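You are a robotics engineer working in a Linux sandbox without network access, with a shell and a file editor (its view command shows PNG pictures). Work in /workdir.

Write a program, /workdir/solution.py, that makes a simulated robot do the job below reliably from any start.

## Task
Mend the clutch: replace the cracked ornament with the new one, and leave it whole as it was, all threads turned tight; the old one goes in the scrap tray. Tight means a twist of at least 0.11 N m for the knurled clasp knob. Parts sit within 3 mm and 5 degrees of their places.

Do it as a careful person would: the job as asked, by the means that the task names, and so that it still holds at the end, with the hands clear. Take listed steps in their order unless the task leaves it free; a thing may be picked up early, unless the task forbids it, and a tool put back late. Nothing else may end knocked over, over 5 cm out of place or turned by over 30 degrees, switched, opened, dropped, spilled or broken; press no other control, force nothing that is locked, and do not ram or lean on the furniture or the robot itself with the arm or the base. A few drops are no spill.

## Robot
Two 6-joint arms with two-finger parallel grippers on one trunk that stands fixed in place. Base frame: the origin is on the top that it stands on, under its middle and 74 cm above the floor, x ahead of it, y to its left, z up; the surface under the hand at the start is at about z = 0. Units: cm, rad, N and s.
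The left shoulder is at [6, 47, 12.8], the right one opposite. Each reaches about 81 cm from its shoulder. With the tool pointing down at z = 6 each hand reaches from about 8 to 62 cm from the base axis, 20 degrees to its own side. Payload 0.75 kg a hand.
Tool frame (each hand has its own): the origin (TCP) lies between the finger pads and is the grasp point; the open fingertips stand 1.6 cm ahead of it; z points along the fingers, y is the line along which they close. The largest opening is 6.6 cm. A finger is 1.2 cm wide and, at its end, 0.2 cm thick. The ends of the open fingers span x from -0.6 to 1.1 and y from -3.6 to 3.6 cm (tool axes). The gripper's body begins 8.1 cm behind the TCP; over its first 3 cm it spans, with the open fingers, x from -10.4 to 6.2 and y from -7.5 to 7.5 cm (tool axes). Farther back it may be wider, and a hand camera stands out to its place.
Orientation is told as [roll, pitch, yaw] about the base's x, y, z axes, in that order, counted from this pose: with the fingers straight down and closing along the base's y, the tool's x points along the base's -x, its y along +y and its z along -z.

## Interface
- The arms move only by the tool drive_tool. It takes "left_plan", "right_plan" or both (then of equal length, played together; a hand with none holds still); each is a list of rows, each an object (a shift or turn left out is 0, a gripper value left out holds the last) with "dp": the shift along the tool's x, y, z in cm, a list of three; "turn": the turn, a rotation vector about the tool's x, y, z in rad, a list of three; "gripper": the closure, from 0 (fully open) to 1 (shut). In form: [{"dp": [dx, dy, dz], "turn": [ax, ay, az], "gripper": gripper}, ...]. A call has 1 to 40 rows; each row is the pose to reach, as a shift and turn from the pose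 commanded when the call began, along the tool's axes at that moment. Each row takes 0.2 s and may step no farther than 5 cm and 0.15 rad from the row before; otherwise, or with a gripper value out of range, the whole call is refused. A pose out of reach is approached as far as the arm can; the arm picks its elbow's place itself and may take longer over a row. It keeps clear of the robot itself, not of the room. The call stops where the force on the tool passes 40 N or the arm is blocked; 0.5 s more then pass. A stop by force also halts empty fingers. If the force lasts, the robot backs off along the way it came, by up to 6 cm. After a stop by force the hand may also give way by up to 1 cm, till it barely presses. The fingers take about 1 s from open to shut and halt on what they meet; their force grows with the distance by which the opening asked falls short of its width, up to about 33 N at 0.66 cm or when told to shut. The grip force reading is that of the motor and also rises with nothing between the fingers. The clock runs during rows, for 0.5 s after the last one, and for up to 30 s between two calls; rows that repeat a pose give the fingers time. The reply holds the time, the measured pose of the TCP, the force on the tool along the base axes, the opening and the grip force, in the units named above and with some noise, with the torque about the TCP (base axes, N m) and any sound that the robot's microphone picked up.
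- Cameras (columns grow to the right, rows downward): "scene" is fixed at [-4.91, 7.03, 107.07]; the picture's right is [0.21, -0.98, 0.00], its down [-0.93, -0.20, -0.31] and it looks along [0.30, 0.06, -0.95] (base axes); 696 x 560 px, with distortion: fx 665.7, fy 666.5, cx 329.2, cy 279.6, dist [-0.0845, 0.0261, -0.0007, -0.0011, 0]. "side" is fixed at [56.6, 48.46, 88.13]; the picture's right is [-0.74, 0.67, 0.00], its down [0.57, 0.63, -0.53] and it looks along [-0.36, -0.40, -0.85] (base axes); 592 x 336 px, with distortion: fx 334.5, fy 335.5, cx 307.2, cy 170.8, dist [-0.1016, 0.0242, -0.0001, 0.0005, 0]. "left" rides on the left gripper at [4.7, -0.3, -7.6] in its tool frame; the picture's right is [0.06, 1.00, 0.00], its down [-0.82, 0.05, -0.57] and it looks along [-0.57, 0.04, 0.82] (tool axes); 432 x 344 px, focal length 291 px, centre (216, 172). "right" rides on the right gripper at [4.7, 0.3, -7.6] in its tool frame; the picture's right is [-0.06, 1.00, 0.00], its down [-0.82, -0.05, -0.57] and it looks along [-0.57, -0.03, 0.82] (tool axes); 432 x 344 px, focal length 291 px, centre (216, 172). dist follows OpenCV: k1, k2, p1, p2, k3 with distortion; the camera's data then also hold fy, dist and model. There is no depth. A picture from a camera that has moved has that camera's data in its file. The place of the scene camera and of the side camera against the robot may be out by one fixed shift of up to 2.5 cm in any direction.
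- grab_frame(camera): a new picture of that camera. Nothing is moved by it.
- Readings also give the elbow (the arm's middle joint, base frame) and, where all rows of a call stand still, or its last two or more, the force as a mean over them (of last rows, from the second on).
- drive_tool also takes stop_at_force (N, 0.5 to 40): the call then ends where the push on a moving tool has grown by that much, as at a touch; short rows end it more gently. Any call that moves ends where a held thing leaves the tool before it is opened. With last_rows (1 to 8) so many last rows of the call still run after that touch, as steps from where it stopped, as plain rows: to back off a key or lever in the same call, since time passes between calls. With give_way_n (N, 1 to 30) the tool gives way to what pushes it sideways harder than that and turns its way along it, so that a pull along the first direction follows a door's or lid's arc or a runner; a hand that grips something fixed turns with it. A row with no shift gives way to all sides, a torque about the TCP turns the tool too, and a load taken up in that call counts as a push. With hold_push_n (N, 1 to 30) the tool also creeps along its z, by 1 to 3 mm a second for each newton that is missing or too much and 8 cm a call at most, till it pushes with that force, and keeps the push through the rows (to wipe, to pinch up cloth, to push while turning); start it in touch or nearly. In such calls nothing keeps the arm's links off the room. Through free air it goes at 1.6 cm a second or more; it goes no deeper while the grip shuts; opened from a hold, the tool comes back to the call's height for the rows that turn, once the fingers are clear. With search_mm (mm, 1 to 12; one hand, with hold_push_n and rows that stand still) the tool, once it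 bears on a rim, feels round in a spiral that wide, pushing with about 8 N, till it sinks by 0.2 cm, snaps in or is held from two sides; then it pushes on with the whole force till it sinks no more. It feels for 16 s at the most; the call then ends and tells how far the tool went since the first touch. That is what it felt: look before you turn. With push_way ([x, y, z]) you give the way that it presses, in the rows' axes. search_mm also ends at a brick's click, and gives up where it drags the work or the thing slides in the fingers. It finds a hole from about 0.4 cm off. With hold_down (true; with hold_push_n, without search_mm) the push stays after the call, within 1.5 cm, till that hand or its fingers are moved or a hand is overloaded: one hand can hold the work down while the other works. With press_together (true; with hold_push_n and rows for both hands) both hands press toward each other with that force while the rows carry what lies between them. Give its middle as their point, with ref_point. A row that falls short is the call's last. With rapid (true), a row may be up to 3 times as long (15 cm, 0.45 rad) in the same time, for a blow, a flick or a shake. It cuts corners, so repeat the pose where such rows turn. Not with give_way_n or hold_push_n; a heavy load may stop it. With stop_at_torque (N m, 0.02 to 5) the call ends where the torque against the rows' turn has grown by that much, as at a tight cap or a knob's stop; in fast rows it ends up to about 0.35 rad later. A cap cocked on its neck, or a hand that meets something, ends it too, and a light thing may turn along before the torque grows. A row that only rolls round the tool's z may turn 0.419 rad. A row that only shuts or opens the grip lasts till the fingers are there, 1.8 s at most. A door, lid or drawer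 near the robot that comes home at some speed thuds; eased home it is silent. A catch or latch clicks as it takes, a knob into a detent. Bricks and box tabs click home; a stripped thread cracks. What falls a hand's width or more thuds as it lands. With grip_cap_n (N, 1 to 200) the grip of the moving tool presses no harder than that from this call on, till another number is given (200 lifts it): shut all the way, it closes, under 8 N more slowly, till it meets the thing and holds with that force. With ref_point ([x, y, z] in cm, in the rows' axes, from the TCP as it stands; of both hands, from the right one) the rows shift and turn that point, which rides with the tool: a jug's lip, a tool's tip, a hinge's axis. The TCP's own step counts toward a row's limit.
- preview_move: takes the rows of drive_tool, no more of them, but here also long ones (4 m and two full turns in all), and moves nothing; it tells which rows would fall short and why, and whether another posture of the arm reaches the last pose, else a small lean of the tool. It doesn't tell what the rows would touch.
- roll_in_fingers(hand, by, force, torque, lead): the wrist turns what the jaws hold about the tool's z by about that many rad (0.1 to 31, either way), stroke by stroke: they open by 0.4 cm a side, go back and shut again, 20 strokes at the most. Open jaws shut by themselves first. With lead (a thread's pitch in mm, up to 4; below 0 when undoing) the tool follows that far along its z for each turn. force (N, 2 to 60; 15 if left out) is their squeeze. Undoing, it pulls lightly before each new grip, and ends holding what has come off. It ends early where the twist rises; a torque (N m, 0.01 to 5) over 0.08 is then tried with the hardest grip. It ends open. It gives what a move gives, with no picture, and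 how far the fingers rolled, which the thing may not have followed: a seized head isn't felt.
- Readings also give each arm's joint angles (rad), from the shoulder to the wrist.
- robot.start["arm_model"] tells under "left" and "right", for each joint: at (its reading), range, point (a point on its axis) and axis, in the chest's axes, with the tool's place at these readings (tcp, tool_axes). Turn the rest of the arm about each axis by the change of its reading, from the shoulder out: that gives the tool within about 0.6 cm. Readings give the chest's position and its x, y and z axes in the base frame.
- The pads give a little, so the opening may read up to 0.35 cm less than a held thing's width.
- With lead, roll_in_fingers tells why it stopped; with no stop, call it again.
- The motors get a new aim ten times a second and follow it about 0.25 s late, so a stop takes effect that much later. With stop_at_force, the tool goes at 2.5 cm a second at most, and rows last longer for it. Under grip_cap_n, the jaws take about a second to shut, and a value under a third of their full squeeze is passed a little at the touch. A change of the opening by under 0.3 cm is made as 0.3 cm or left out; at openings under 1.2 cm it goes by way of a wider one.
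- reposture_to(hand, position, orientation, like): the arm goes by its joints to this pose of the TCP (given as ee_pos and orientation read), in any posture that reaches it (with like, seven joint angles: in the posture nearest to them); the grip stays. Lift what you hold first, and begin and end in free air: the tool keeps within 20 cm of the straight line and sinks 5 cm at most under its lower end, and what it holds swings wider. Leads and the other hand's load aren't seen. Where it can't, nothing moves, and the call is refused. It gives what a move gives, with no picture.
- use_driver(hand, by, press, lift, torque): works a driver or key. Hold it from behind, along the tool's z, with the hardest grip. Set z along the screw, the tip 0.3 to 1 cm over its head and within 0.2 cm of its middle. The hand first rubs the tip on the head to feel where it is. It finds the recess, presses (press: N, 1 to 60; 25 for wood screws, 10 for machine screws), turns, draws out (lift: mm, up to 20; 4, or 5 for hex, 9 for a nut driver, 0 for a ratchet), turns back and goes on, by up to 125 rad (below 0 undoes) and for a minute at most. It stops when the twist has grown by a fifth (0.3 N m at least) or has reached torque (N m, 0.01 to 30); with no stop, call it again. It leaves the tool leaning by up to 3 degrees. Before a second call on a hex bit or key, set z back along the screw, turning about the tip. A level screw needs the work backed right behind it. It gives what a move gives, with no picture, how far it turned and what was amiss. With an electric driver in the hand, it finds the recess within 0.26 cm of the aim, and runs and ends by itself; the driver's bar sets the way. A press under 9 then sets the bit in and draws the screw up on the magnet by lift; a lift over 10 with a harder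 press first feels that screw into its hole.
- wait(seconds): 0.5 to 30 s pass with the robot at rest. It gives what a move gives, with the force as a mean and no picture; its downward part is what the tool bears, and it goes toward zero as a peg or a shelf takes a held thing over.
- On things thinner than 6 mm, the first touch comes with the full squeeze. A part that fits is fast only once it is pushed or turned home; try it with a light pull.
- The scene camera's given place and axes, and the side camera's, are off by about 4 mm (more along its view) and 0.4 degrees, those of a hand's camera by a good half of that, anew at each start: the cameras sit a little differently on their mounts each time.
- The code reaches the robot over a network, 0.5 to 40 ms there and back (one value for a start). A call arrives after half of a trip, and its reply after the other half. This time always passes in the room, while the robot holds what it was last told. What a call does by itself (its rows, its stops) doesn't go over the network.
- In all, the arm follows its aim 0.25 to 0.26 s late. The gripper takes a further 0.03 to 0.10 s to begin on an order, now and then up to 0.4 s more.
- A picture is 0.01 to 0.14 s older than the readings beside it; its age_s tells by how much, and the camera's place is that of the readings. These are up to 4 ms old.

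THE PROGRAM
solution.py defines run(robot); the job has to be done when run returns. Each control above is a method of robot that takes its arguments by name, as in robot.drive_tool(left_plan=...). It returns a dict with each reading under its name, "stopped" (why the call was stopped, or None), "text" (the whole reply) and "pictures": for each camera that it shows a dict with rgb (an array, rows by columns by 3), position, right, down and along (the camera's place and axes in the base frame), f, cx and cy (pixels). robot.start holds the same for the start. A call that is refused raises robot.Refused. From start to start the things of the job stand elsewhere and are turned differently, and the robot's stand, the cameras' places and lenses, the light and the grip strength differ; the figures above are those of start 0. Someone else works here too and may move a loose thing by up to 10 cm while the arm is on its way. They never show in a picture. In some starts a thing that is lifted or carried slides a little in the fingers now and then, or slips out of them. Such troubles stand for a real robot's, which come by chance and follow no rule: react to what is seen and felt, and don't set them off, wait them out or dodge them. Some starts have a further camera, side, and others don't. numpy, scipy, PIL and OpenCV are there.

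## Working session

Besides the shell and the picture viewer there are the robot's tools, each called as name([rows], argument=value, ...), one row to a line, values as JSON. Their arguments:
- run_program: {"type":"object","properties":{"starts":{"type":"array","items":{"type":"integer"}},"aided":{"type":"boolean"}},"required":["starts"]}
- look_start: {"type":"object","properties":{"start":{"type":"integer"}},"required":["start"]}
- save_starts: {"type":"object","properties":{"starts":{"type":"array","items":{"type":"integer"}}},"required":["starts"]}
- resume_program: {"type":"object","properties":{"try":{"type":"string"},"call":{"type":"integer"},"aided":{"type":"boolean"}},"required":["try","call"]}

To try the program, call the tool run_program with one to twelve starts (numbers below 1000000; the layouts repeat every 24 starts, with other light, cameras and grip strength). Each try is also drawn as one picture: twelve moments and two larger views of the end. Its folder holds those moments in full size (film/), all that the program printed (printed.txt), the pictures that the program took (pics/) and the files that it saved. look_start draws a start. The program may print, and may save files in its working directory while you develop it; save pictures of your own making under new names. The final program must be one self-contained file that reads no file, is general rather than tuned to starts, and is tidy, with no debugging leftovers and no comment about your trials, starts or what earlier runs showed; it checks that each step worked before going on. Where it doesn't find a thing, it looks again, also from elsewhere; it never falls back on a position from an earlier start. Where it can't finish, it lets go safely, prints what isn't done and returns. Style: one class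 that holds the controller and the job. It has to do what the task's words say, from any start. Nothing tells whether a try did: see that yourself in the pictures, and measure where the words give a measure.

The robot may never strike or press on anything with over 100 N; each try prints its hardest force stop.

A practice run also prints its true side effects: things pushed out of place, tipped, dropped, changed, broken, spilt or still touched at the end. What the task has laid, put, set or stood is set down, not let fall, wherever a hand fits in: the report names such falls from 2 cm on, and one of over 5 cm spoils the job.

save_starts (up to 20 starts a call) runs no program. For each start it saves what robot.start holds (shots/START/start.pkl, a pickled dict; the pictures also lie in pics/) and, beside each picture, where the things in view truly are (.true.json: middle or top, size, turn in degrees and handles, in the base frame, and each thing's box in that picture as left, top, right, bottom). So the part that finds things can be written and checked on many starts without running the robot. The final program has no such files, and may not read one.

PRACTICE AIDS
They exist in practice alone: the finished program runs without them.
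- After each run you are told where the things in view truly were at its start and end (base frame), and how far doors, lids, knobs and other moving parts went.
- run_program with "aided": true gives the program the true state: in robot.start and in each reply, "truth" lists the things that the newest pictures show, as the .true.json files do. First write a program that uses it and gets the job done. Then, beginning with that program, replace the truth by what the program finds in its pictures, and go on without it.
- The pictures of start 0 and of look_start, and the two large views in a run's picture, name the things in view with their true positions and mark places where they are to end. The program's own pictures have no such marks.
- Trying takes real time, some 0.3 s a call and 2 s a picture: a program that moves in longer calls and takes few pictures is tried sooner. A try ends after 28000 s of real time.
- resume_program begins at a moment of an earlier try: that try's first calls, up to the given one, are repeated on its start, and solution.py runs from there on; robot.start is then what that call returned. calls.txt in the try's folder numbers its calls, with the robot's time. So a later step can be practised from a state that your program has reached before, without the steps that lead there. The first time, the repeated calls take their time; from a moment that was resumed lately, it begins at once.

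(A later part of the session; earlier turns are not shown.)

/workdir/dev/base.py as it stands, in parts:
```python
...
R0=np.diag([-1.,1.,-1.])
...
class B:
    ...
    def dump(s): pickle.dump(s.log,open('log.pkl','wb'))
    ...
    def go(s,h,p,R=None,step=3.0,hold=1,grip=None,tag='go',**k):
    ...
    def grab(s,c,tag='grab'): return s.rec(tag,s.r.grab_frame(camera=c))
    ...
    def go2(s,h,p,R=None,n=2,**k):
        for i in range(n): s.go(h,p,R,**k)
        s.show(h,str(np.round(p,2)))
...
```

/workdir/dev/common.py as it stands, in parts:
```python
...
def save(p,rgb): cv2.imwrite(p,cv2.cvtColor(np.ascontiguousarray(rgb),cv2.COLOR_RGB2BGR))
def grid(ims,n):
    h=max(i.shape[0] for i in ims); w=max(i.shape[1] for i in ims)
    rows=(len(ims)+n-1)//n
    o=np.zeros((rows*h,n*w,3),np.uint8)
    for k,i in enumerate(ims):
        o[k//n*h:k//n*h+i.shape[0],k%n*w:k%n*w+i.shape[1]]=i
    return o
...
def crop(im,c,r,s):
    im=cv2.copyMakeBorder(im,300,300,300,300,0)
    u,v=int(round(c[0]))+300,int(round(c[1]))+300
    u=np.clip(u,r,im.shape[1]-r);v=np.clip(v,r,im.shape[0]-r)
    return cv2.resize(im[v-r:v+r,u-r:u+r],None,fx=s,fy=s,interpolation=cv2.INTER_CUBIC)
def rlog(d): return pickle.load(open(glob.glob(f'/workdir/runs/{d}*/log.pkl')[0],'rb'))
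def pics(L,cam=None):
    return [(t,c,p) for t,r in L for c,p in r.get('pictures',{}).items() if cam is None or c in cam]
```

resume_program(try="005_start0", call=96, aided=true)

```text
start 0: the program ran to its end; ended at 262 s after 101 calls; force stops 0; side effects: none; picture: runs/006_start0/film.png
truly, at the start (base frame, cm): ornament middle [36.8, -8.2, 1.0], turned -28.0 degrees; knurled clasp knob middle [19.0, 10.0, 15.1], turned -90.0 degrees; cracked ornament middle [19.0, 10.0, 13.1], turned -90.0 degrees; scrap tray top [30.2, 29.9, 0.4], turned -72.0 degrees; scrap tray middle [30.2, 29.9, 1.3], turned -72.0 degrees; box clutch middle [19.0, 10.0, 8.0], turned -90.0 degrees; leaflet middle [61.6, 14.7, 13.3], turned -95.0 degrees; ribbon reel middle [65.8, 55.0, 1.3], turned -40.0 degrees
truly, at the end (base frame, cm): ornament middle [36.8, -8.2, 1.0], turned -28.0 degrees; knurled clasp knob middle [27.7, 18.0, 1.0], turned -129.0 degrees; cracked ornament middle [19.0, 10.0, 13.1], turned -92.0 degrees; scrap tray top [33.2, 31.7, 0.4], turned -52.0 degrees; box clutch middle [19.1, 10.1, 8.0], turned -90.0 degrees; scrap tray middle [33.2, 31.7, 1.3], turned -52.0 degrees
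x clutch [19.1, 10.1, 8.0] -90.0 0 [1.2, 14.8]
pull t 240.7 [18.91, 9.5, 16.76] [0.01, -0.016, 1.192] F [-0.3, 1.9, -3.1] M [-0.04, -0.1, -0.08] open 0.0 25.3 None []
      knurled clasp knob [27.7, 18.0, 1.0] -129.0 170 [-0.3, 2.2]
      box clutch [19.1, 10.1, 8.0] -90.0 0 [1.2, 14.8]
back t 241.7 [18.99, 9.28, 16.57] [0.002, -0.005, 1.192] F [1.9, -3.1, 0.8] M [0.1, -0.02, -0.04] open 0.0 25.3 None []
      knurled clasp knob [27.7, 18.0, 1.0] -129.0 170 [-0.3, 2.2]
spin2.6 t 245.1 [19.02, 9.23, 16.45] [0.004, 0.002, -1.388] F [1.2, -2.8, 1.0] M [-0.04, -0.03, 0.09] open 3.6 0.1 None []
      knurled clasp knob [27.7, 18.0, 1.0] -129.0 170 [-0.3, 2.2]
grip t 246.4 [18.99, 9.24, 16.45] [0.002, 0.002, -1.401] F [0.1, -0.9, 0.6] M [-0.1, -0.08, 0.06] open 0.0 25.9 None []
spin-2.6 t 248.7 [18.98, 9.26, 16.44] [0.0, -0.004, 1.19] F [0.7, -1.3, 1.1] M [-0.13, -0.08, -0.09] open 0.0 25.6 None []
      knurled clasp knob [27.7, 18.0, 1.0] -129.0 170 [-0.3, 2.2]
      box clutch [19.1, 10.1, 8.0] -90.0 0 [1.2, 14.8]
pull t 249.7 [18.92, 9.51, 16.71] [0.011, -0.014, 1.195] F [-1.2, 3.4, -3.3] M [-0.08, -0.04, -0.05] open 0.0 25.8 None []
      knurled clasp knob [27.7, 18.0, 1.0] -129.0 170 [-0.3, 2.2]
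      box clutch [19.1, 10.1, 8.0] -90.0 0 [1.2, 14.8]
back t 250.6 [19.01, 9.19, 16.72] [0.0, -0.002, 1.195] F [0.9, -1.8, 2.0] M [0.06, -0.01, -0.04] open 0.0 25.7 None []
spin1.2 t 251.9 [18.96, 9.25, 16.56] [0.002, 0.0, 0.007] F [0.0, -1.2, 0.7] M [-0.04, -0.09, 0.06] open 0.0 25.8 None []
[19.   9.3 18. ] t 253.8 [18.96, 9.28, 17.85] [0.002, 0.0, -0.007] F [0.6, -2.5, -2.3] M [0.09, 0.02, 0.04] open 0.0 26.6 None []
      knurled clasp knob [27.7, 18.0, 1.0] -129.0 170 [-0.3, 2.2]
[19.   9.3 20. ] t 255.6 [18.93, 9.33, 20.16] [-0.002, 0.0, 0.002] F [-0.2, -1.7, -3.0] M [-0.08, -0.09, -0.06] open 0.0 25.1 None []
      knurled clasp knob [27.7, 18.0, 1.0] -129.0 170 [-0.3, 2.2]
[19.   9.3 23. ] t 257.5 [19.02, 9.29, 23.28] [-0.005, 0.0, 0.004] F [-1.3, 3.2, -2.0] M [-0.07, -0.1, 0.08] open 0.0 25.9 None []
      knurled clasp knob [27.7, 18.0, 1.0] -129.0 170 [-0.3, 2.2]
[16.   9.3 20. ] t 259.6 [16.18, 9.25, 19.95] [0.002, -0.002, 0.002] F [2.6, -6.8, 2.3] M [0.04, -0.05, -0.1] open 0.0 25.9 None []
      knurled clasp knob [27.7, 18.0, 1.0] -129.0 170 [-0.3, 2.2]
[14.   9.3 17. ] t 261.6 [13.87, 9.4, 17.01] [0.0, 0.005, -0.002] F [0.0, -3.1, -0.9] M [-0.08, -0.06, -0.01] open 0.0 26.0 None []
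      knurled clasp knob [27.7, 18.0, 1.0] -129.0 170 [-0.3, 2.2]
```

```bash
cd /workdir; head -75 runs/006_start0/printed.txt | cut -c1-150; cd dev; python3 -c "
from common import *
L=rlog('006')
save('h.png',grid([p['rgb'] for t,c,p in pics(L)],3))
"
```

```text
      knurled clasp knob [18.9, 10.0, 15.5] -138.0 0 [14.6, 16.5]
spin2.6 t 133.9 [19.02, 9.29, 15.9] [0.003, 0.005, -1.395] F [1.0, -1.2, 0.3] M [-0.07, -0.04, 0.08] open 3.64 0.0 None []
      knurled clasp knob [18.9, 10.0, 15.5] -138.0 0 [14.6, 16.5]
grip t 134.9 [18.97, 9.38, 15.9] [0.0, 0.01, -1.401] F [0.4, 0.5, -0.8] M [-0.07, -0.09, 0.09] open 2.32 32.3 None []
spin-2.6 t 137.2 [18.81, 9.13, 15.99] [0.002, -0.002, 1.185] F [0.4, -3.2, -0.5] M [0.02, 0.12, -0.08] open 2.27 33.3 None []
      knurled clasp knob [19.0, 10.1, 15.6] 6.0 4 [14.5, 16.7]
      box clutch [19.0, 10.1, 8.0] -90.0 0 [1.2, 14.8]
pull t 138.1 [18.85, 9.27, 16.21] [0.004, -0.008, 1.194] F [-0.5, -0.6, -3.2] M [-0.26, 0.03, -0.09] open 2.27 32.6 None []
      knurled clasp knob [19.0, 10.2, 15.9] 6.0 5 [14.8, 17.0]
      box clutch [19.0, 10.2, 8.1] -90.0 1 [1.2, 15.1]
back t 139.0 [18.87, 9.19, 16.02] [0.0, -0.005, 1.194] F [1.8, -4.9, 1.4] M [0.09, 0.05, -0.06] open 2.23 32.9 None []
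      knurled clasp knob [19.0, 10.1, 15.6] -5.0 0 [14.6, 16.5]
spin2.6 t 142.3 [18.88, 9.33, 15.93] [0.002, 0.009, -1.394] F [0.3, -1.5, 0.3] M [0.09, -0.01, 0.03] open 3.63 0.1 None []
      knurled clasp knob [19.0, 10.1, 15.6] -5.0 0 [14.6, 16.5]
grip t 143.2 [18.93, 9.28, 15.92] [0.0, 0.005, -1.398] F [0.1, -2.3, 0.4] M [0.1, -0.01, 0.02] open 2.36 33.1 None []
spin-2.6 t 145.5 [18.93, 9.27, 15.99] [0.002, -0.005, 1.189] F [0.7, 0.2, 0.9] M [-0.08, -0.01, -0.08] open 2.35 33.3 None []
      knurled clasp knob [19.1, 10.0, 15.6] 144.0 5 [14.5, 16.7]
      box clutch [19.0, 10.1, 8.0] -90.0 0 [1.2, 14.8]
pull t 146.4 [18.84, 9.5, 16.2] [0.012, -0.015, 1.194] F [-0.5, 3.3, -3.7] M [-0.08, -0.06, -0.11] open 2.35 32.9 None []
      knurled clasp knob [19.0, 10.3, 15.9] 144.0 6 [14.8, 17.0]
      box clutch [19.0, 10.1, 8.0] -90.0 0 [1.2, 14.8]
back t 147.3 [18.95, 9.23, 16.16] [0.002, -0.003, 1.194] F [0.8, -1.9, 1.5] M [0.09, -0.01, -0.05] open 2.35 32.6 None []
      knurled clasp knob [19.0, 9.9, 15.6] 156.0 0 [14.6, 16.5]
spin2.6 t 150.6 [18.99, 9.24, 16.04] [0.002, 0.004, -1.393] F [-0.1, -1.3, -0.4] M [-0.05, -0.11, 0.05] open 3.65 0.1 None []
      knurled clasp knob [19.0, 9.9, 15.6] 156.0 0 [14.6, 16.5]
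grip t 151.5 [18.97, 9.27, 16.03] [0.0, 0.004, -1.398] F [0.0, -0.2, 0.7] M [-0.08, -0.03, 0.08] open 2.25 32.9 None []
spin-2.6 t 153.8 [18.87, 9.17, 16.04] [0.002, -0.002, 1.187] F [0.4, -1.5, 0.7] M [0.02, 0.02, -0.06] open 2.24 33.7 None []
      knurled clasp knob [19.0, 10.1, 15.6] -52.0 3 [14.5, 16.7]
      box clutch [19.0, 10.1, 8.0] -90.0 0 [1.2, 14.8]
pull t 154.8 [18.78, 9.46, 16.27] [0.012, -0.014, 1.192] F [-1.3, 1.7, -3.6] M [-0.09, -0.06, -0.08] open 2.24 32.7 None []
      knurled clasp knob [18.9, 10.3, 15.8] -52.0 4 [14.8, 16.9]
      box clutch [19.0, 10.1, 8.0] -90.0 0 [1.2, 14.8]
back t 155.7 [18.88, 9.23, 16.12] [0.004, -0.004, 1.192] F [0.5, -3.7, 1.1] M [0.11, 0.03, -0.06] open 2.24 33.4 None []
      knurled clasp knob [19.0, 10.1, 15.6] -51.0 0 [14.6, 16.5]
spin2.6 t 159.0 [19.01, 9.27, 16.09] [0.006, 0.005, -1.393] F [0.4, -1.9, 1.3] M [-0.02, -0.02, 0.09] open 3.64 0.1 None []
      knurled clasp knob [19.0, 10.1, 15.6] -51.0 0 [14.6, 16.5]
grip t 160.1 [18.96, 9.28, 16.1] [0.001, 0.005, -1.398] F [-0.3, -1.1, 1.7] M [-0.07, -0.07, 0.0] open 2.33 33.2 None []
spin-2.6 t 162.5 [18.93, 9.22, 16.13] [0.002, -0.002, 1.189] F [0.3, -1.1, 2.3] M [-0.1, 0.11, -0.05] open 2.25 33.0 None []
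      knurled clasp knob [19.0, 10.0, 15.6] 91.0 4 [14.5, 16.7]
      box clutch [19.0, 10.1, 8.0] -90.0 0 [1.2, 14.8]
pull t 163.4 [18.92, 9.46, 16.33] [0.007, -0.016, 1.192] F [-0.2, 2.8, -4.5] M [-0.1, 0.03, -0.11] open 2.25 33.5 None []
      knurled clasp knob [19.0, 10.3, 15.8] 91.0 5 [14.7, 16.9]
      box clutch [19.0, 10.1, 8.0] -90.0 0 [1.2, 14.8]
back t 164.3 [18.94, 9.27, 16.17] [0.0, -0.005, 1.194] F [0.8, -3.5, 0.5] M [0.12, -0.05, -0.1] open 2.25 32.9 None []
      knurled clasp knob [19.0, 10.1, 15.6] 90.0 0 [14.6, 16.5]
spin2.6 t 167.5 [18.96, 9.29, 16.06] [0.003, 0.003, -1.391] F [2.0, -5.1, 1.4] M [0.06, 0.08, 0.1] open 3.65 0.1 None []
      knurled clasp knob [19.0, 10.1, 15.6] 90.0 0 [14.6, 16.5]
grip t 168.7 [18.94, 9.34, 16.08] [0.002, 0.007, -1.401] F [-0.7, 0.5, 0.5] M [-0.08, -0.07, 0.07] open 2.4 33.2 None []
spin-2.6 t 171.0 [18.9, 9.23, 16.15] [0.002, -0.002, 1.189] F [-0.1, -2.5, 1.6] M [0.04, 0.11, -0.04] open 2.38 32.9 None []
      knurled clasp knob [19.0, 10.1, 15.6] -122.0 5 [14.6, 16.7]
      box clutch [19.0, 10.1, 8.0] -91.0 0 [1.2, 14.8]
pull t 171.9 [18.91, 9.48, 16.35] [0.007, -0.016, 1.196] F [-0.1, 3.4, -3.2] M [-0.11, 0.02, -0.08] open 2.38 33.5 None []
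      knurled clasp knob [19.0, 10.3, 15.9] -121.0 6 [14.8, 17.0]
      box clutch [19.0, 10.1, 8.0] -90.0 0 [1.2, 14.8]
back t 172.8 [18.97, 9.25, 16.25] [-0.002, -0.005, 1.197] F [1.7, -3.2, 2.5] M [0.07, 0.07, -0.08] open 2.36 32.5 None []
      knurled clasp knob [19.1, 10.1, 15.6] -125.0 0 [14.6, 16.5]
spin2.6 t 176.1 [18.94, 9.25, 16.13] [0.002, 0.002, -1.395] F [0.0, -1.3, 0.1] M [-0.08, -0.09, 0.04] open 3.67 0.1 None []
      knurled clasp knob [19.1, 10.1, 15.6] -125.0 0 [14.6, 16.5]
grip t 177.0 [18.95, 9.26, 16.13] [0.002, 0.004, -1.4] F [0.8, -0.7, 0.1] M [-0.03, -0.11, 0.02] open 2.4 33.0 None []
spin-2.6 t 179.3 [18.99, 9.26, 16.18] [-0.001, -0.005, 1.188] F [0.9, -1.0, 1.8] M [-0.17, -0.02, -0.08] open 2.4 33.4 None []
      knurled clasp knob [19.1, 10.0, 15.6] 24.0 5 [14.5, 16.8]
      box clutch [19.1, 10.1, 8.0] -90.0 0 [1.2, 14.8]
pull t 180.2 [18.94, 9.43, 16.54] [0.005, -0.014, 1.194] F [-1.4, 3.7, -2.6] M [-0.09, -0.07, -0.13] open 2.4 32.8 None []
      knurled clasp knob [19.0, 10.2, 16.0] 25.0 6 [14.9, 17.1]
      box clutch [19.0, 10.1, 8.0] -90.0 0 [1.2, 14.8]
back t 181.1 [19.0, 9.22, 16.34] [-0.002, -0.003, 1.194] F [-0.3, -0.9, 2.2] M [0.12, 0.02, -0.04] open 2.4 33.1 None []
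      knurled clasp knob [19.0, 10.0, 15.6] 50.0 0 [14.6, 16.5]
spin2.6 t 184.4 [18.96, 9.29, 16.24] [0.002, 0.003, -1.389] F [-0.5, -3.1, 2.3] M [0.07, 0.01, 0.04] open 3.6 0.1 None []
      knurled clasp knob [19.0, 10.0, 15.6] 50.0 0 [14.6, 16.5]
grip t 185.3 [18.96, 9.29, 16.24] [0.002, 0.003, -1.396] F [0.8, -2.2, 2.4] M [0.1, -0.05, 0.06] open 2.42 33.0 None []
spin-2.6 t 187.6 [18.91, 9.1, 16.31] [-0.004, 0.002, 1.183] F [0.9, -0.4, 1.1] M [-0.18, -0.03, -0.08] open 2.41 33.6 None []
      knurled clasp knob [19.1, 10.0, 15.6] -162.0 5 [14.5, 16.7]
      box clutch [19.0, 10.0, 8.0] -90.0 0 [1.2, 14.8]
pull t 188.5 [18.83, 9.33, 16.48] [0.007, -0.009, 1.192] F [0.5, 1.2, -3.5] M [-0.2, -0.05, -0.07] open 2.41 33.0 None []
      knurled clasp knob [19.0, 10.2, 15.8] -162.0 6 [14.7, 17.0]
```

View /workdir/dev/h.png

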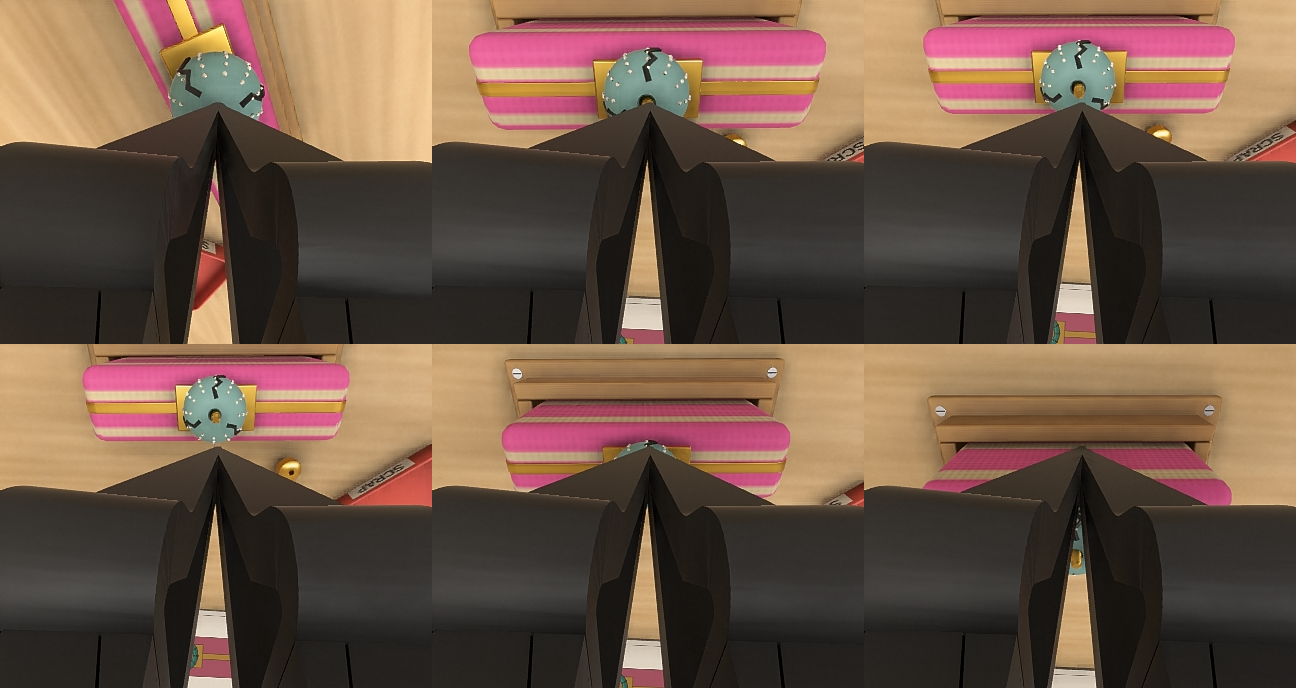

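```bash
cd /workdir; cat >> dev/base.py <<'E'
    def view(s,h,X,dist,az,tilt,v=100,n=1):
        R=ori(az,tilt); ray=np.array([-.57,0,.82])+(v-172)/291*np.array([-.82,0,-.57]); ray/=np.linalg.norm(ray)
        p=np.array(X)-R@(np.array([4.7,0,-7.6])+dist*ray)
        s.go2(h,p,R,n=n,step=4); s.grab(h)
def ori(az,tilt): return Rot.from_euler('yz',[-tilt,az]).as_matrix()@R0
E
cat dev/base.py > solution.py; cat >> solution.py <<'E'
def run(robot):
    b=B(robot); h='left'
    k=np.array([19,9.3,14.])
    b.view(h,k,22,0,0,v=70)
    for az,tilt,d,v in [(0,0.3,20,70),(-0.6,0.3,20,80),(-0.6,0.7,18,80),(-1.2,0.95,16,120),(-1.2,1.0,11,140),(-1.2,0.7,11,120),(-1.2,0.7,20,100),(-1.9,0.7,20,80),(-2.4,0.4,20,70),(-2.8,0.1,20,60),(-2.8,0.0,14,70),(-2.0,0,14,70),(-1.2,0,14,70),(-0.6,0,14,70),(0,0,14,70),(0.6,0,14,70),(1.2,0,14,70),(0,0,14,70),(0,0,26,50)]:
        b.view(h,k,d,az,tilt,v)
    b.go(h,[25,35,25],R0)
    h='right'; o=np.array([36.8,-8.2,1])
    b.view(h,o,28,0.9,0.1,v=70)
    for az,tilt,d,v in [(0.9,0,18,70),(0.9,0,13,90),(0.9,0.4,13,120),(0.9,0.8,13,140),(0.9,0.4,13,120),(0,0,13,90),(0,0,25,50)]:
        b.view(h,o,d,az,tilt,v)
    for az,tilt,d,v in [(0.6,0.4,24,70),(1.3,0.7,20,80),(1.3,1.0,12,140),(1.3,0.7,20,80),(2.0,0.6,20,80)]:
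        b.view(h,[19,10,14],d,az,tilt,v)
    b.dump()
E
```

```text
(no output)
```

run_program(starts=[0], aided=true)

```text
start 0: the program ran to its end; ended at 49 s after 67 calls; force stops 2, the hardest at 40 N; side effects: none; picture: runs/007_start0/film.png
truly, at the start (base frame, cm): ornament middle [36.8, -8.2, 1.0], turned -28.0 degrees; knurled clasp knob middle [19.0, 10.0, 15.1], turned -90.0 degrees; cracked ornament middle [19.0, 10.0, 13.1], turned -90.0 degrees; scrap tray top [30.2, 29.9, 0.4], turned -72.0 degrees; scrap tray middle [30.2, 29.9, 1.3], turned -72.0 degrees; box clutch middle [19.0, 10.0, 8.0], turned -90.0 degrees; leaflet middle [61.6, 14.7, 13.3], turned -95.0 degrees; ribbon reel middle [65.8, 55.0, 1.3], turned -40.0 degrees
truly, at the end (base frame, cm): ornament middle [36.8, -8.2, 1.0], turned -28.0 degrees; knurled clasp knob middle [19.1, 9.9, 15.1], turned -90.0 degrees; cracked ornament middle [19.1, 9.9, 13.1], turned -90.0 degrees; scrap tray top [30.2, 29.9, 0.4], turned -72.0 degrees; box clutch middle [19.1, 9.9, 8.0], turned -90.0 degrees; scrap tray middle [30.2, 29.9, 1.3], turned -72.0 degrees; leaflet middle [61.6, 14.7, 13.3], turned -95.0 degrees
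3  19.89] t 26.2 [19.66, 8.87, 19.91] [-0.08, -0.028, -1.267] F [1.5, -4.7, 0.2] M [-0.08, -0.02, -0.05] open 6.6 0.0 None []
[18.27  9.3  31.83] t 26.9 [19.71, 8.95, 19.93] [-0.077, -0.025, -1.265] F [1.8, -2.7, 0.3] M [-0.06, 0.06, -0.07] open 6.6 0.0 None []
[ 33.88 -11.88  20.01] t 30.4 [33.83, -12.16, 19.44] [-0.012, -0.079, 0.894] F [-5.0, -6.6, -3.7] M [-0.04, 0.1, -0.11] open 6.6 0.1 None []
[36.73 -8.28 10.75] t 31.7 [36.65, -8.34, 10.88] [-0.004, -0.003, 0.904] F [-6.2, -8.3, -2.0] M [-0.08, 0.04, -0.12] open 6.6 0.1 None []
[37.08 -7.84  5.69] t 32.9 [37.2, -7.47, 6.25] [0.001, -0.014, 0.902] F [1.1, 0.8, 2.1] M [-0.1, 0.0, -0.06] open 6.6 0.1 None []
[ 35.36 -10.01   4.6 ] t 34.2 [35.29, -9.82, 3.69] [0.003, -0.375, 0.902] F [4.0, 5.8, -1.3] M [-0.03, 0.1, -0.09] open 6.6 0.0 None []
[ 34.44 -11.17   2.58] t 35.7 [34.52, -11.22, 2.69] [-0.007, -0.805, 0.908] F [3.0, 5.2, -3.0] M [-0.14, 0.06, -0.01] open 6.6 0.1 None []
[ 35.36 -10.01   4.6 ] t 37.3 [35.26, -10.37, 4.85] [0.007, -0.409, 0.895] F [-4.9, -5.3, 0.6] M [0.09, -0.03, -0.07] open 6.6 0.1 None []
[37.25 -8.2   5.69] t 39.6 [37.21, -7.98, 5.75] [-0.005, -0.004, 0.005] F [-5.7, -8.4, -1.1] M [0.03, -0.07, 0.09] open 6.6 0.1 None []
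[36.28 -8.2  17.85] t 41.2 [36.71, -8.45, 16.49] [-0.023, 0.018, -0.005] F [0.7, -2.6, -4.4] M [0.04, -0.1, 0.12] open 6.6 0.1 None []
[12.71  5.7  27.64] t 42.9 [25.94, -1.9, 21.3] [-0.007, -0.194, 0.262] F [2.0, 4.8, -1.1] M [0.06, -0.06, 0.01] open 6.6 0.1 stopped in row 6 (right hand): the force on the tool passed its limit at 40 N (the readings are from after the stop) (hand on the other arm); the commanded pose is now the measured one []
[16.77  1.95 22.  ] t 43.9 [25.76, -1.88, 21.03] [0.017, -0.229, 0.333] F [-3.0, -9.4, -4.4] M [0.02, -0.04, 0.07] open 6.6 0.2 stopped in row 3 (right hand): the arm was blocked (hand on the other arm); the commanded pose is now the measured one []
[18.19  7.08 14.72] t 44.7 [25.97, -1.53, 20.81] [0.03, -0.244, 0.335] F [5.2, 7.2, -6.6] M [0.15, 0.22, -0.21] open 6.6 0.1 None []
[16.77  1.95 22.  ] t 45.9 [25.3, -1.38, 20.64] [0.054, -0.328, 0.487] F [-2.7, -8.9, -2.8] M [0.03, -0.07, 0.12] open 6.6 0.1 stopped in row 4 (right hand): the force on the tool passed its limit at 40 N (the readings are from after the stop) (hand on the other arm); the commanded pose is now the measured one []
[22.13  3.17 22.79] t 49.0 [23.34, 2.52, 22.32] [0.0, -0.585, 1.972] F [-3.3, -12.8, -6.9] M [0.55, 0.13, 0.02] open 6.6 0.1 None []
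```

```bash
cd /workdir; head -22 runs/007_start0/printed.txt | cut -c1-250; cd dev; python3 -c "
from common import *
L=rlog('007')
P=pics(L)
save('h.png',grid([p['rgb'] for t,c,p in P[:12]],4))
save('l.png',grid([p['rgb'] for t,c,p in P[20:28]],4))
"
```

```text
[17.83  9.3  27.6 ] t 2.6 [17.92, 9.34, 27.36] [0.017, -0.01, 0.0] F [-1.3, 4.3, -2.5] M [0.04, 0.05, -0.08] open 6.6 0.1 None []
[14.94  9.3  24.96] t 3.9 [14.88, 9.0, 24.61] [0.011, -0.298, -0.005] F [1.4, -7.6, 3.2] M [0.1, 0.08, -0.07] open 6.6 0.1 None []
[15.22 11.88 24.62] t 5.6 [15.0, 11.91, 24.65] [-0.004, -0.312, -0.599] F [-0.3, -6.5, 1.6] M [0.11, -0.03, 0.09] open 6.6 0.0 None []
[13.5  13.06 20.92] t 7.0 [13.72, 13.16, 21.03] [-0.004, -0.693, -0.588] F [-0.3, -5.4, 2.6] M [0.11, 0.05, -0.01] open 6.6 0.1 None []
[16.54 15.63 16.43] t 8.9 [16.44, 15.56, 16.6] [0.007, -0.955, -1.213] F [1.0, -5.4, 0.3] M [0.12, 0.05, 0.03] open 6.6 0.1 None []
[18.26 11.2  14.65] t 10.9 [18.25, 11.32, 15.04] [-0.037, -1.005, -1.159] F [1.2, -0.1, 1.9] M [0.05, 0.06, -0.07] open 6.6 0.0 None []
[18.47 10.66 15.9 ] t 11.6 [18.11, 11.39, 14.75] [-0.004, -0.995, -1.204] F [-1.1, 1.1, 0.1] M [-0.02, -0.04, 0.07] open 6.6 0.0 None []
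[15.74 17.69 20.91] t 12.5 [18.0, 11.55, 14.47] [-0.011, -0.979, -1.197] F [-2.0, -1.6, -1.0] M [-0.08, -0.07, 0.11] open 6.6 0.1 None []
[21.7 17.2 22. ] t 14.4 [21.44, 17.23, 22.3] [-0.007, -0.707, -1.892] F [-4.5, 2.6, -1.7] M [-0.06, 0.06, 0.12] open 6.6 0.1 None []
[22.79 12.77 24.5 ] t 16.2 [23.35, 12.99, 24.6] [-0.005, -0.397, -2.387] F [-3.9, 5.0, -3.3] M [-0.09, 0.03, 0.11] open 6.6 0.0 None []
[20.16  9.71 25.76] t 17.7 [20.15, 9.55, 25.7] [0.003, -0.096, -2.798] F [-2.6, 4.1, -2.4] M [-0.08, 0.01, 0.07] open 6.6 0.1 None []
[18.09  8.98 19.89] t 18.7 [19.27, 8.96, 22.75] [0.0, -0.082, -2.817] F [2.8, -5.1, 2.4] M [0.09, 0.12, -0.1] open 6.6 0.1 None []
[18.6   8.43 19.89] t 20.0 [18.99, 8.68, 21.01] [-0.025, -0.077, -2.405] F [2.2, -6.5, 1.7] M [0.08, 0.06, -0.11] open 6.6 0.1 None []
[19.35  8.4  19.89] t 21.7 [18.98, 8.55, 20.34] [-0.065, -0.054, -1.747] F [2.2, -6.7, 1.8] M [0.1, -0.04, -0.13] open 6.6 0.0 None []
[19.79  8.76 19.89] t 23.1 [19.03, 8.58, 20.06] [-0.075, -0.029, -1.365] F [1.9, -3.9, -0.9] M [-0.06, -0.11, -0.09] open 6.6 0.0 None []
[19.96  9.3  19.89] t 24.0 [19.28, 8.69, 20.0] [-0.077, -0.024, -1.281] F [2.4, -7.5, 1.8] M [0.11, 0.01, -0.11] open 6.6 0.1 None []
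[19.79  9.84 19.89] t 24.8 [19.43, 8.75, 19.97] [-0.08, -0.028, -1.274] F [3.1, -7.7, 2.1] M [0.11, -0.06, -0.1] open 6.6 0.0 None []
[19.35 10.2  19.89] t 25.5 [19.48, 8.79, 19.9] [-0.08, -0.028, -1.273] F [1.7, -8.4, 1.4] M [0.13, -0.02, -0.03] open 6.6 0.1 None []
[19.96  9.3  19.89] t 26.2 [19.66, 8.87, 19.91] [-0.08, -0.028, -1.267] F [1.5, -4.7, 0.2] M [-0.08, -0.02, -0.05] open 6.6 0.0 None []
[18.27  9.3  31.83] t 26.9 [19.71, 8.95, 19.93] [-0.077, -0.025, -1.265] F [1.8, -2.7, 0.3] M [-0.06, 0.06, -0.07] open 6.6 0.0 None []
[ 33.88 -11.88  20.01] t 30.4 [33.83, -12.16, 19.44] [-0.012, -0.079, 0.894] F [-5.0, -6.6, -3.7] M [-0.04, 0.1, -0.11] open 6.6 0.1 None []
[36.73 -8.28 10.75] t 31.7 [36.65, -8.34, 10.88] [-0.004, -0.003, 0.904] F [-6.2, -8.3, -2.0] M [-0.08, 0.04, -0.12] open 6.6 0.1 None []
```

View /workdir/dev/h.png

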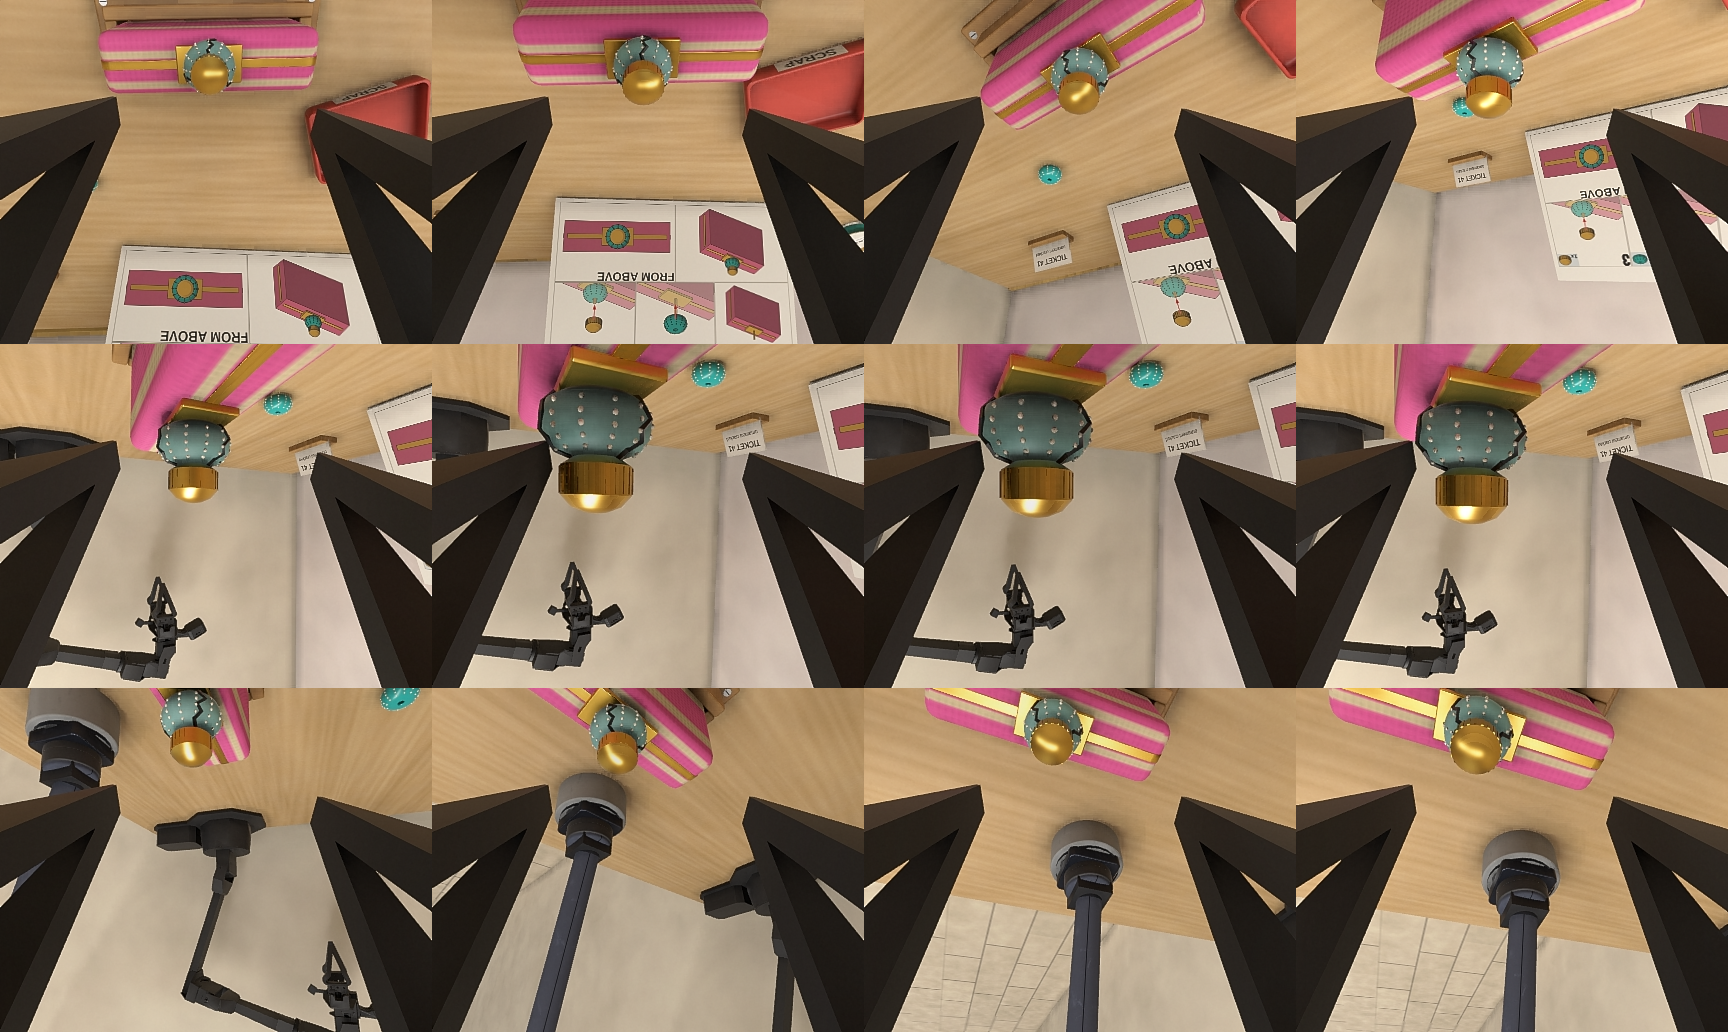

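View /workdir/dev/l.png

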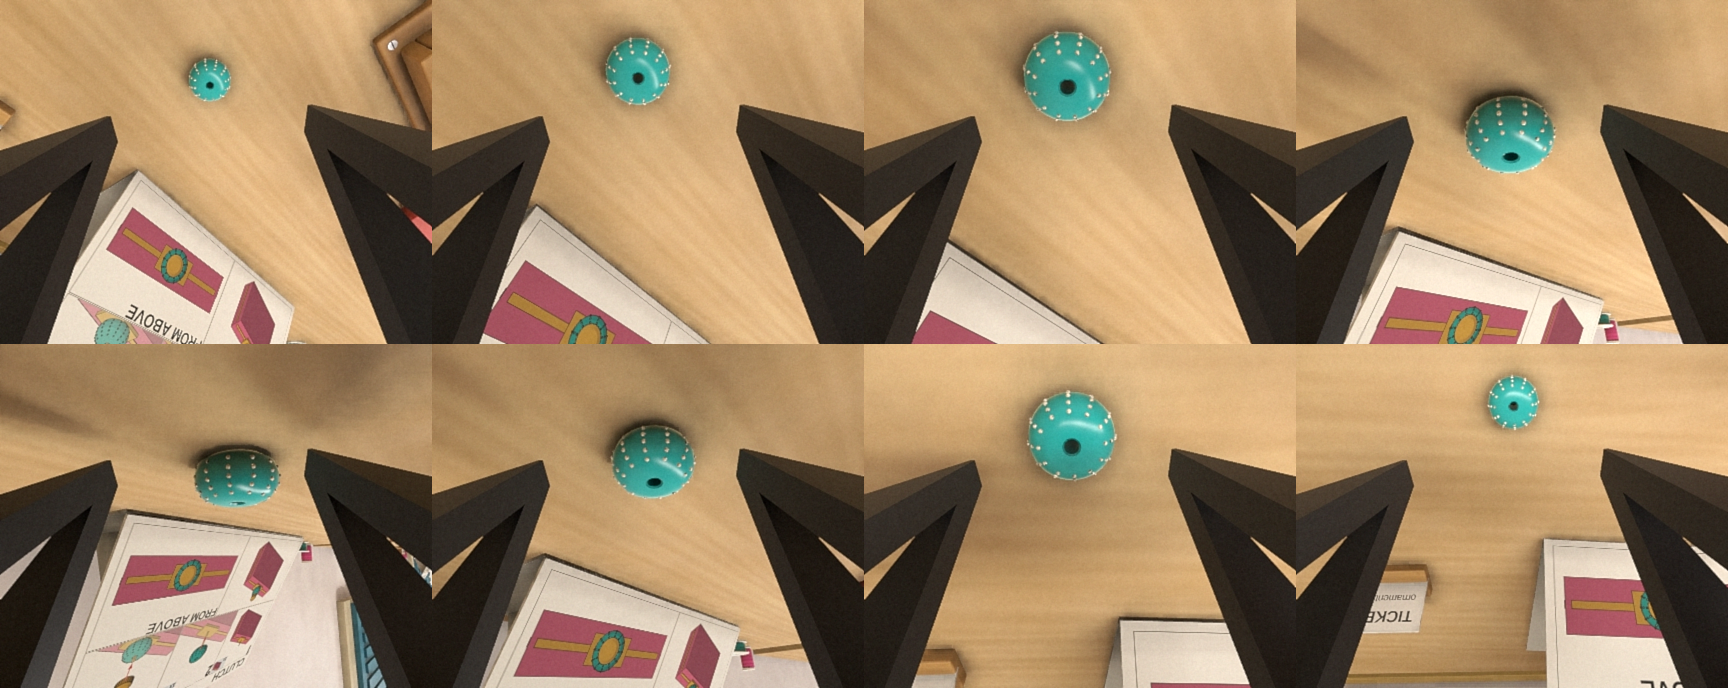

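```bash
cd /workdir/dev; python3 -c "
from common import *
L=rlog('007')
for t,r in L:
    if t=='go':
        print(r['time'],r['left_joint angles'],{a:b for a,b in r.items() if not a.startswith(('left_','right_','chest','text','truth','pictures','time'))})
" | head -24
python3 -c "
from common import *
L=rlog('007')
P=pics(L)
save('h.png',grid([crop(P[6][2]['rgb'],(170,90),90,5),crop(P[7][2]['rgb'],(170,90),90,5),crop(P[24][2]['rgb'],(235,130),60,7.5),crop(P[26][2]['rgb'],(207,92),60,7.5)],2))
"
```

```text
2.6 [1.271, 0.148, 0.0, 1.229, -0.014, 1.777, 1.269] {'stopped': None, "left joints allow a turn about the tool's z of": [4.189, -1.745]}
3.9 [1.492, 0.08, 0.0, 1.442, -0.297, 1.604, 1.475] {'stopped': None, "left joints allow a turn about the tool's z of": [4.538, -1.571]}
5.6 [1.447, -0.136, 0.0, 1.695, -0.234, 1.374, 0.869] {'stopped': None, "left joints allow a turn about the tool's z of": [3.84, -2.094]}
7.0 [1.677, -0.272, 0.0, 2.075, -0.693, 1.084, 1.34] {'stopped': None, "left joints allow a turn about the tool's z of": [4.363, -1.571]}
8.9 [1.295, -0.525, 0.0, 2.567, -0.463, 0.164, 0.504] {'stopped': None, "left joints allow a turn about the tool's z of": [3.491, -2.618]}
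10.9 [1.271, -0.311, 0.0, 2.503, -2.321, 0.08, 2.382] {'stopped': None, "left joints allow a turn about the tool's z of": [5.585, -0.698]}
11.6 [1.271, -0.309, 0.0, 2.505, -2.311, 0.07, 2.347] {'stopped': None, 'left hand out of reach, approached as far as the arm can': "row 1 (row 1: the arm can't take that pose from this posture; short by 0.3 cm and 0.087 rad)", "left joints allow a turn about the tool's z of": [5.585, -0.873]}
12.5 [1.272, -0.309, 0.0, 2.505, -2.114, 0.061, 2.155] {'stopped': None, 'left hand out of reach, approached as far as the arm can': "row 1 (row 1: the arm can't take that pose from this posture; short by 2.7 cm and 0.087 rad)", "left joints allow a turn about the tool's z of": [5.411, -1.222]}
14.4 [0.728, -0.298, 0.0, 2.063, -2.433, -1.168, 1.756] {'stopped': None, "left joints allow a turn about the tool's z of": [4.712, -1.222]}
16.2 [0.897, 0.031, 0.0, 1.525, -2.747, -1.559, 1.649] {'stopped': None, "left joints allow a turn about the tool's z of": [4.712, -1.396]}
17.7 [1.162, 0.148, 0.0, 1.288, -3.046, -1.707, 1.518] {'stopped': None, "left joints allow a turn about the tool's z of": [4.538, -1.396]}
18.7 [1.196, 0.15, 0.0, 1.386, -3.061, -1.609, 1.522] {'stopped': None, 'left hand out of reach, approached as far as the arm can': 'row 2 (row 2: joint 4 at its end (1 is at the shoulder); short by 3.0 cm and 0.087 rad)', "left joints allow a turn about the tool's z of": [4.538, -1.396]}
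20.0 [1.204, 0.15, 0.0, 1.443, -3.061, -1.545, 1.937] {'stopped': None, 'left hand out of reach, approached as far as the arm can': 'row 4 (row 4: joint 4 at its end (1 is at the shoulder); short by 0.3 cm and 0.07 rad)', "left joints allow a turn about the tool's z of": [4.887, -1.047]}
21.7 [1.204, 0.148, 0.0, 1.466, -3.06, -1.515, 2.594] {'stopped': None, 'left hand out of reach, approached as far as the arm can': 'row 6 (row 6: joint 4 at its end (1 is at the shoulder); short by 0.0 cm and 0.07 rad)', "left joints allow a turn about the tool's z of": [5.585, -0.349]}
23.1 [1.204, 0.145, 0.0, 1.482, -3.063, -1.499, 2.974] {'stopped': None, 'left hand out of reach, approached as far as the arm can': 'row 4 (row 4: joint 4 at its end (1 is at the shoulder); short by 0.1 cm and 0.14 rad)', "left joints allow a turn about the tool's z of": [5.934, 0.0]}
24.0 [1.199, 0.145, 0.0, 1.484, -3.063, -1.497, 3.053] {'stopped': None, 'left hand out of reach, approached as far as the arm can': 'row 2 (row 2: joint 4, 6 at its end (1 is at the shoulder); short by 0.1 cm and 0.157 rad)', "left joints allow a turn about the tool's z of": [6.109, 0.0]}
24.8 [1.192, 0.141, 0.0, 1.489, -3.06, -1.491, 3.053] {'stopped': None, 'left hand out of reach, approached as far as the arm can': 'row 1 (row 1: joint 4, 6 at its end (1 is at the shoulder); short by 0.0 cm and 0.122 rad)', "left joints allow a turn about the tool's z of": [6.109, 0.0]}
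25.5 [1.192, 0.141, 0.0, 1.491, -3.06, -1.489, 3.053] {'stopped': None, 'left hand out of reach, approached as far as the arm can': 'row 1 (row 1: joint 4, 6 at its end (1 is at the shoulder); short by 0.1 cm and 0.122 rad)', "left joints allow a turn about the tool's z of": [6.109, 0.0]}
26.2 [1.187, 0.141, 0.0, 1.492, -3.06, -1.489, 3.053] {'stopped': None, 'left hand out of reach, approached as far as the arm can': 'row 1 (row 1: joint 4, 6 at its end (1 is at the shoulder); short by 0.1 cm and 0.122 rad)', "left joints allow a turn about the tool's z of": [6.109, 0.0]}
26.9 [1.187, 0.141, 0.0, 1.492, -3.063, -1.491, 3.054] {'stopped': None, 'left hand out of reach, approached as far as the arm can': 'row 1 (row 1: joint 4, 6 at its end (1 is at the shoulder); short by 1.2 cm and 0.122 rad)', "left joints allow a turn about the tool's z of": [6.109, 0.0]}
27.7 [1.18, 0.134, 0.0, 1.496, -3.06, -1.491, 3.056] {'stopped': None, 'left hand out of reach, approached as far as the arm can': 'row 1 (row 1: joint 4, 6 at its end (1 is at the shoulder); short by 2.4 cm and 0.122 rad)', "left joints allow a turn about the tool's z of": [6.109, 0.0]}
30.4 [1.18, 0.134, 0.0, 1.497, -3.06, -1.489, 3.056] {'stopped': None, "right joints allow a turn about the tool's z of": [2.967, -2.967]}
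31.7 [1.178, 0.133, 0.0, 1.499, -3.06, -1.489, 3.056] {'stopped': None, "right joints allow a turn about the tool's z of": [2.967, -2.967]}
32.9 [1.178, 0.133, 0.0, 1.499, -3.06, -1.489, 3.056] {'stopped': None, "right joints allow a turn about the tool's z of": [2.967, -2.967]}
```

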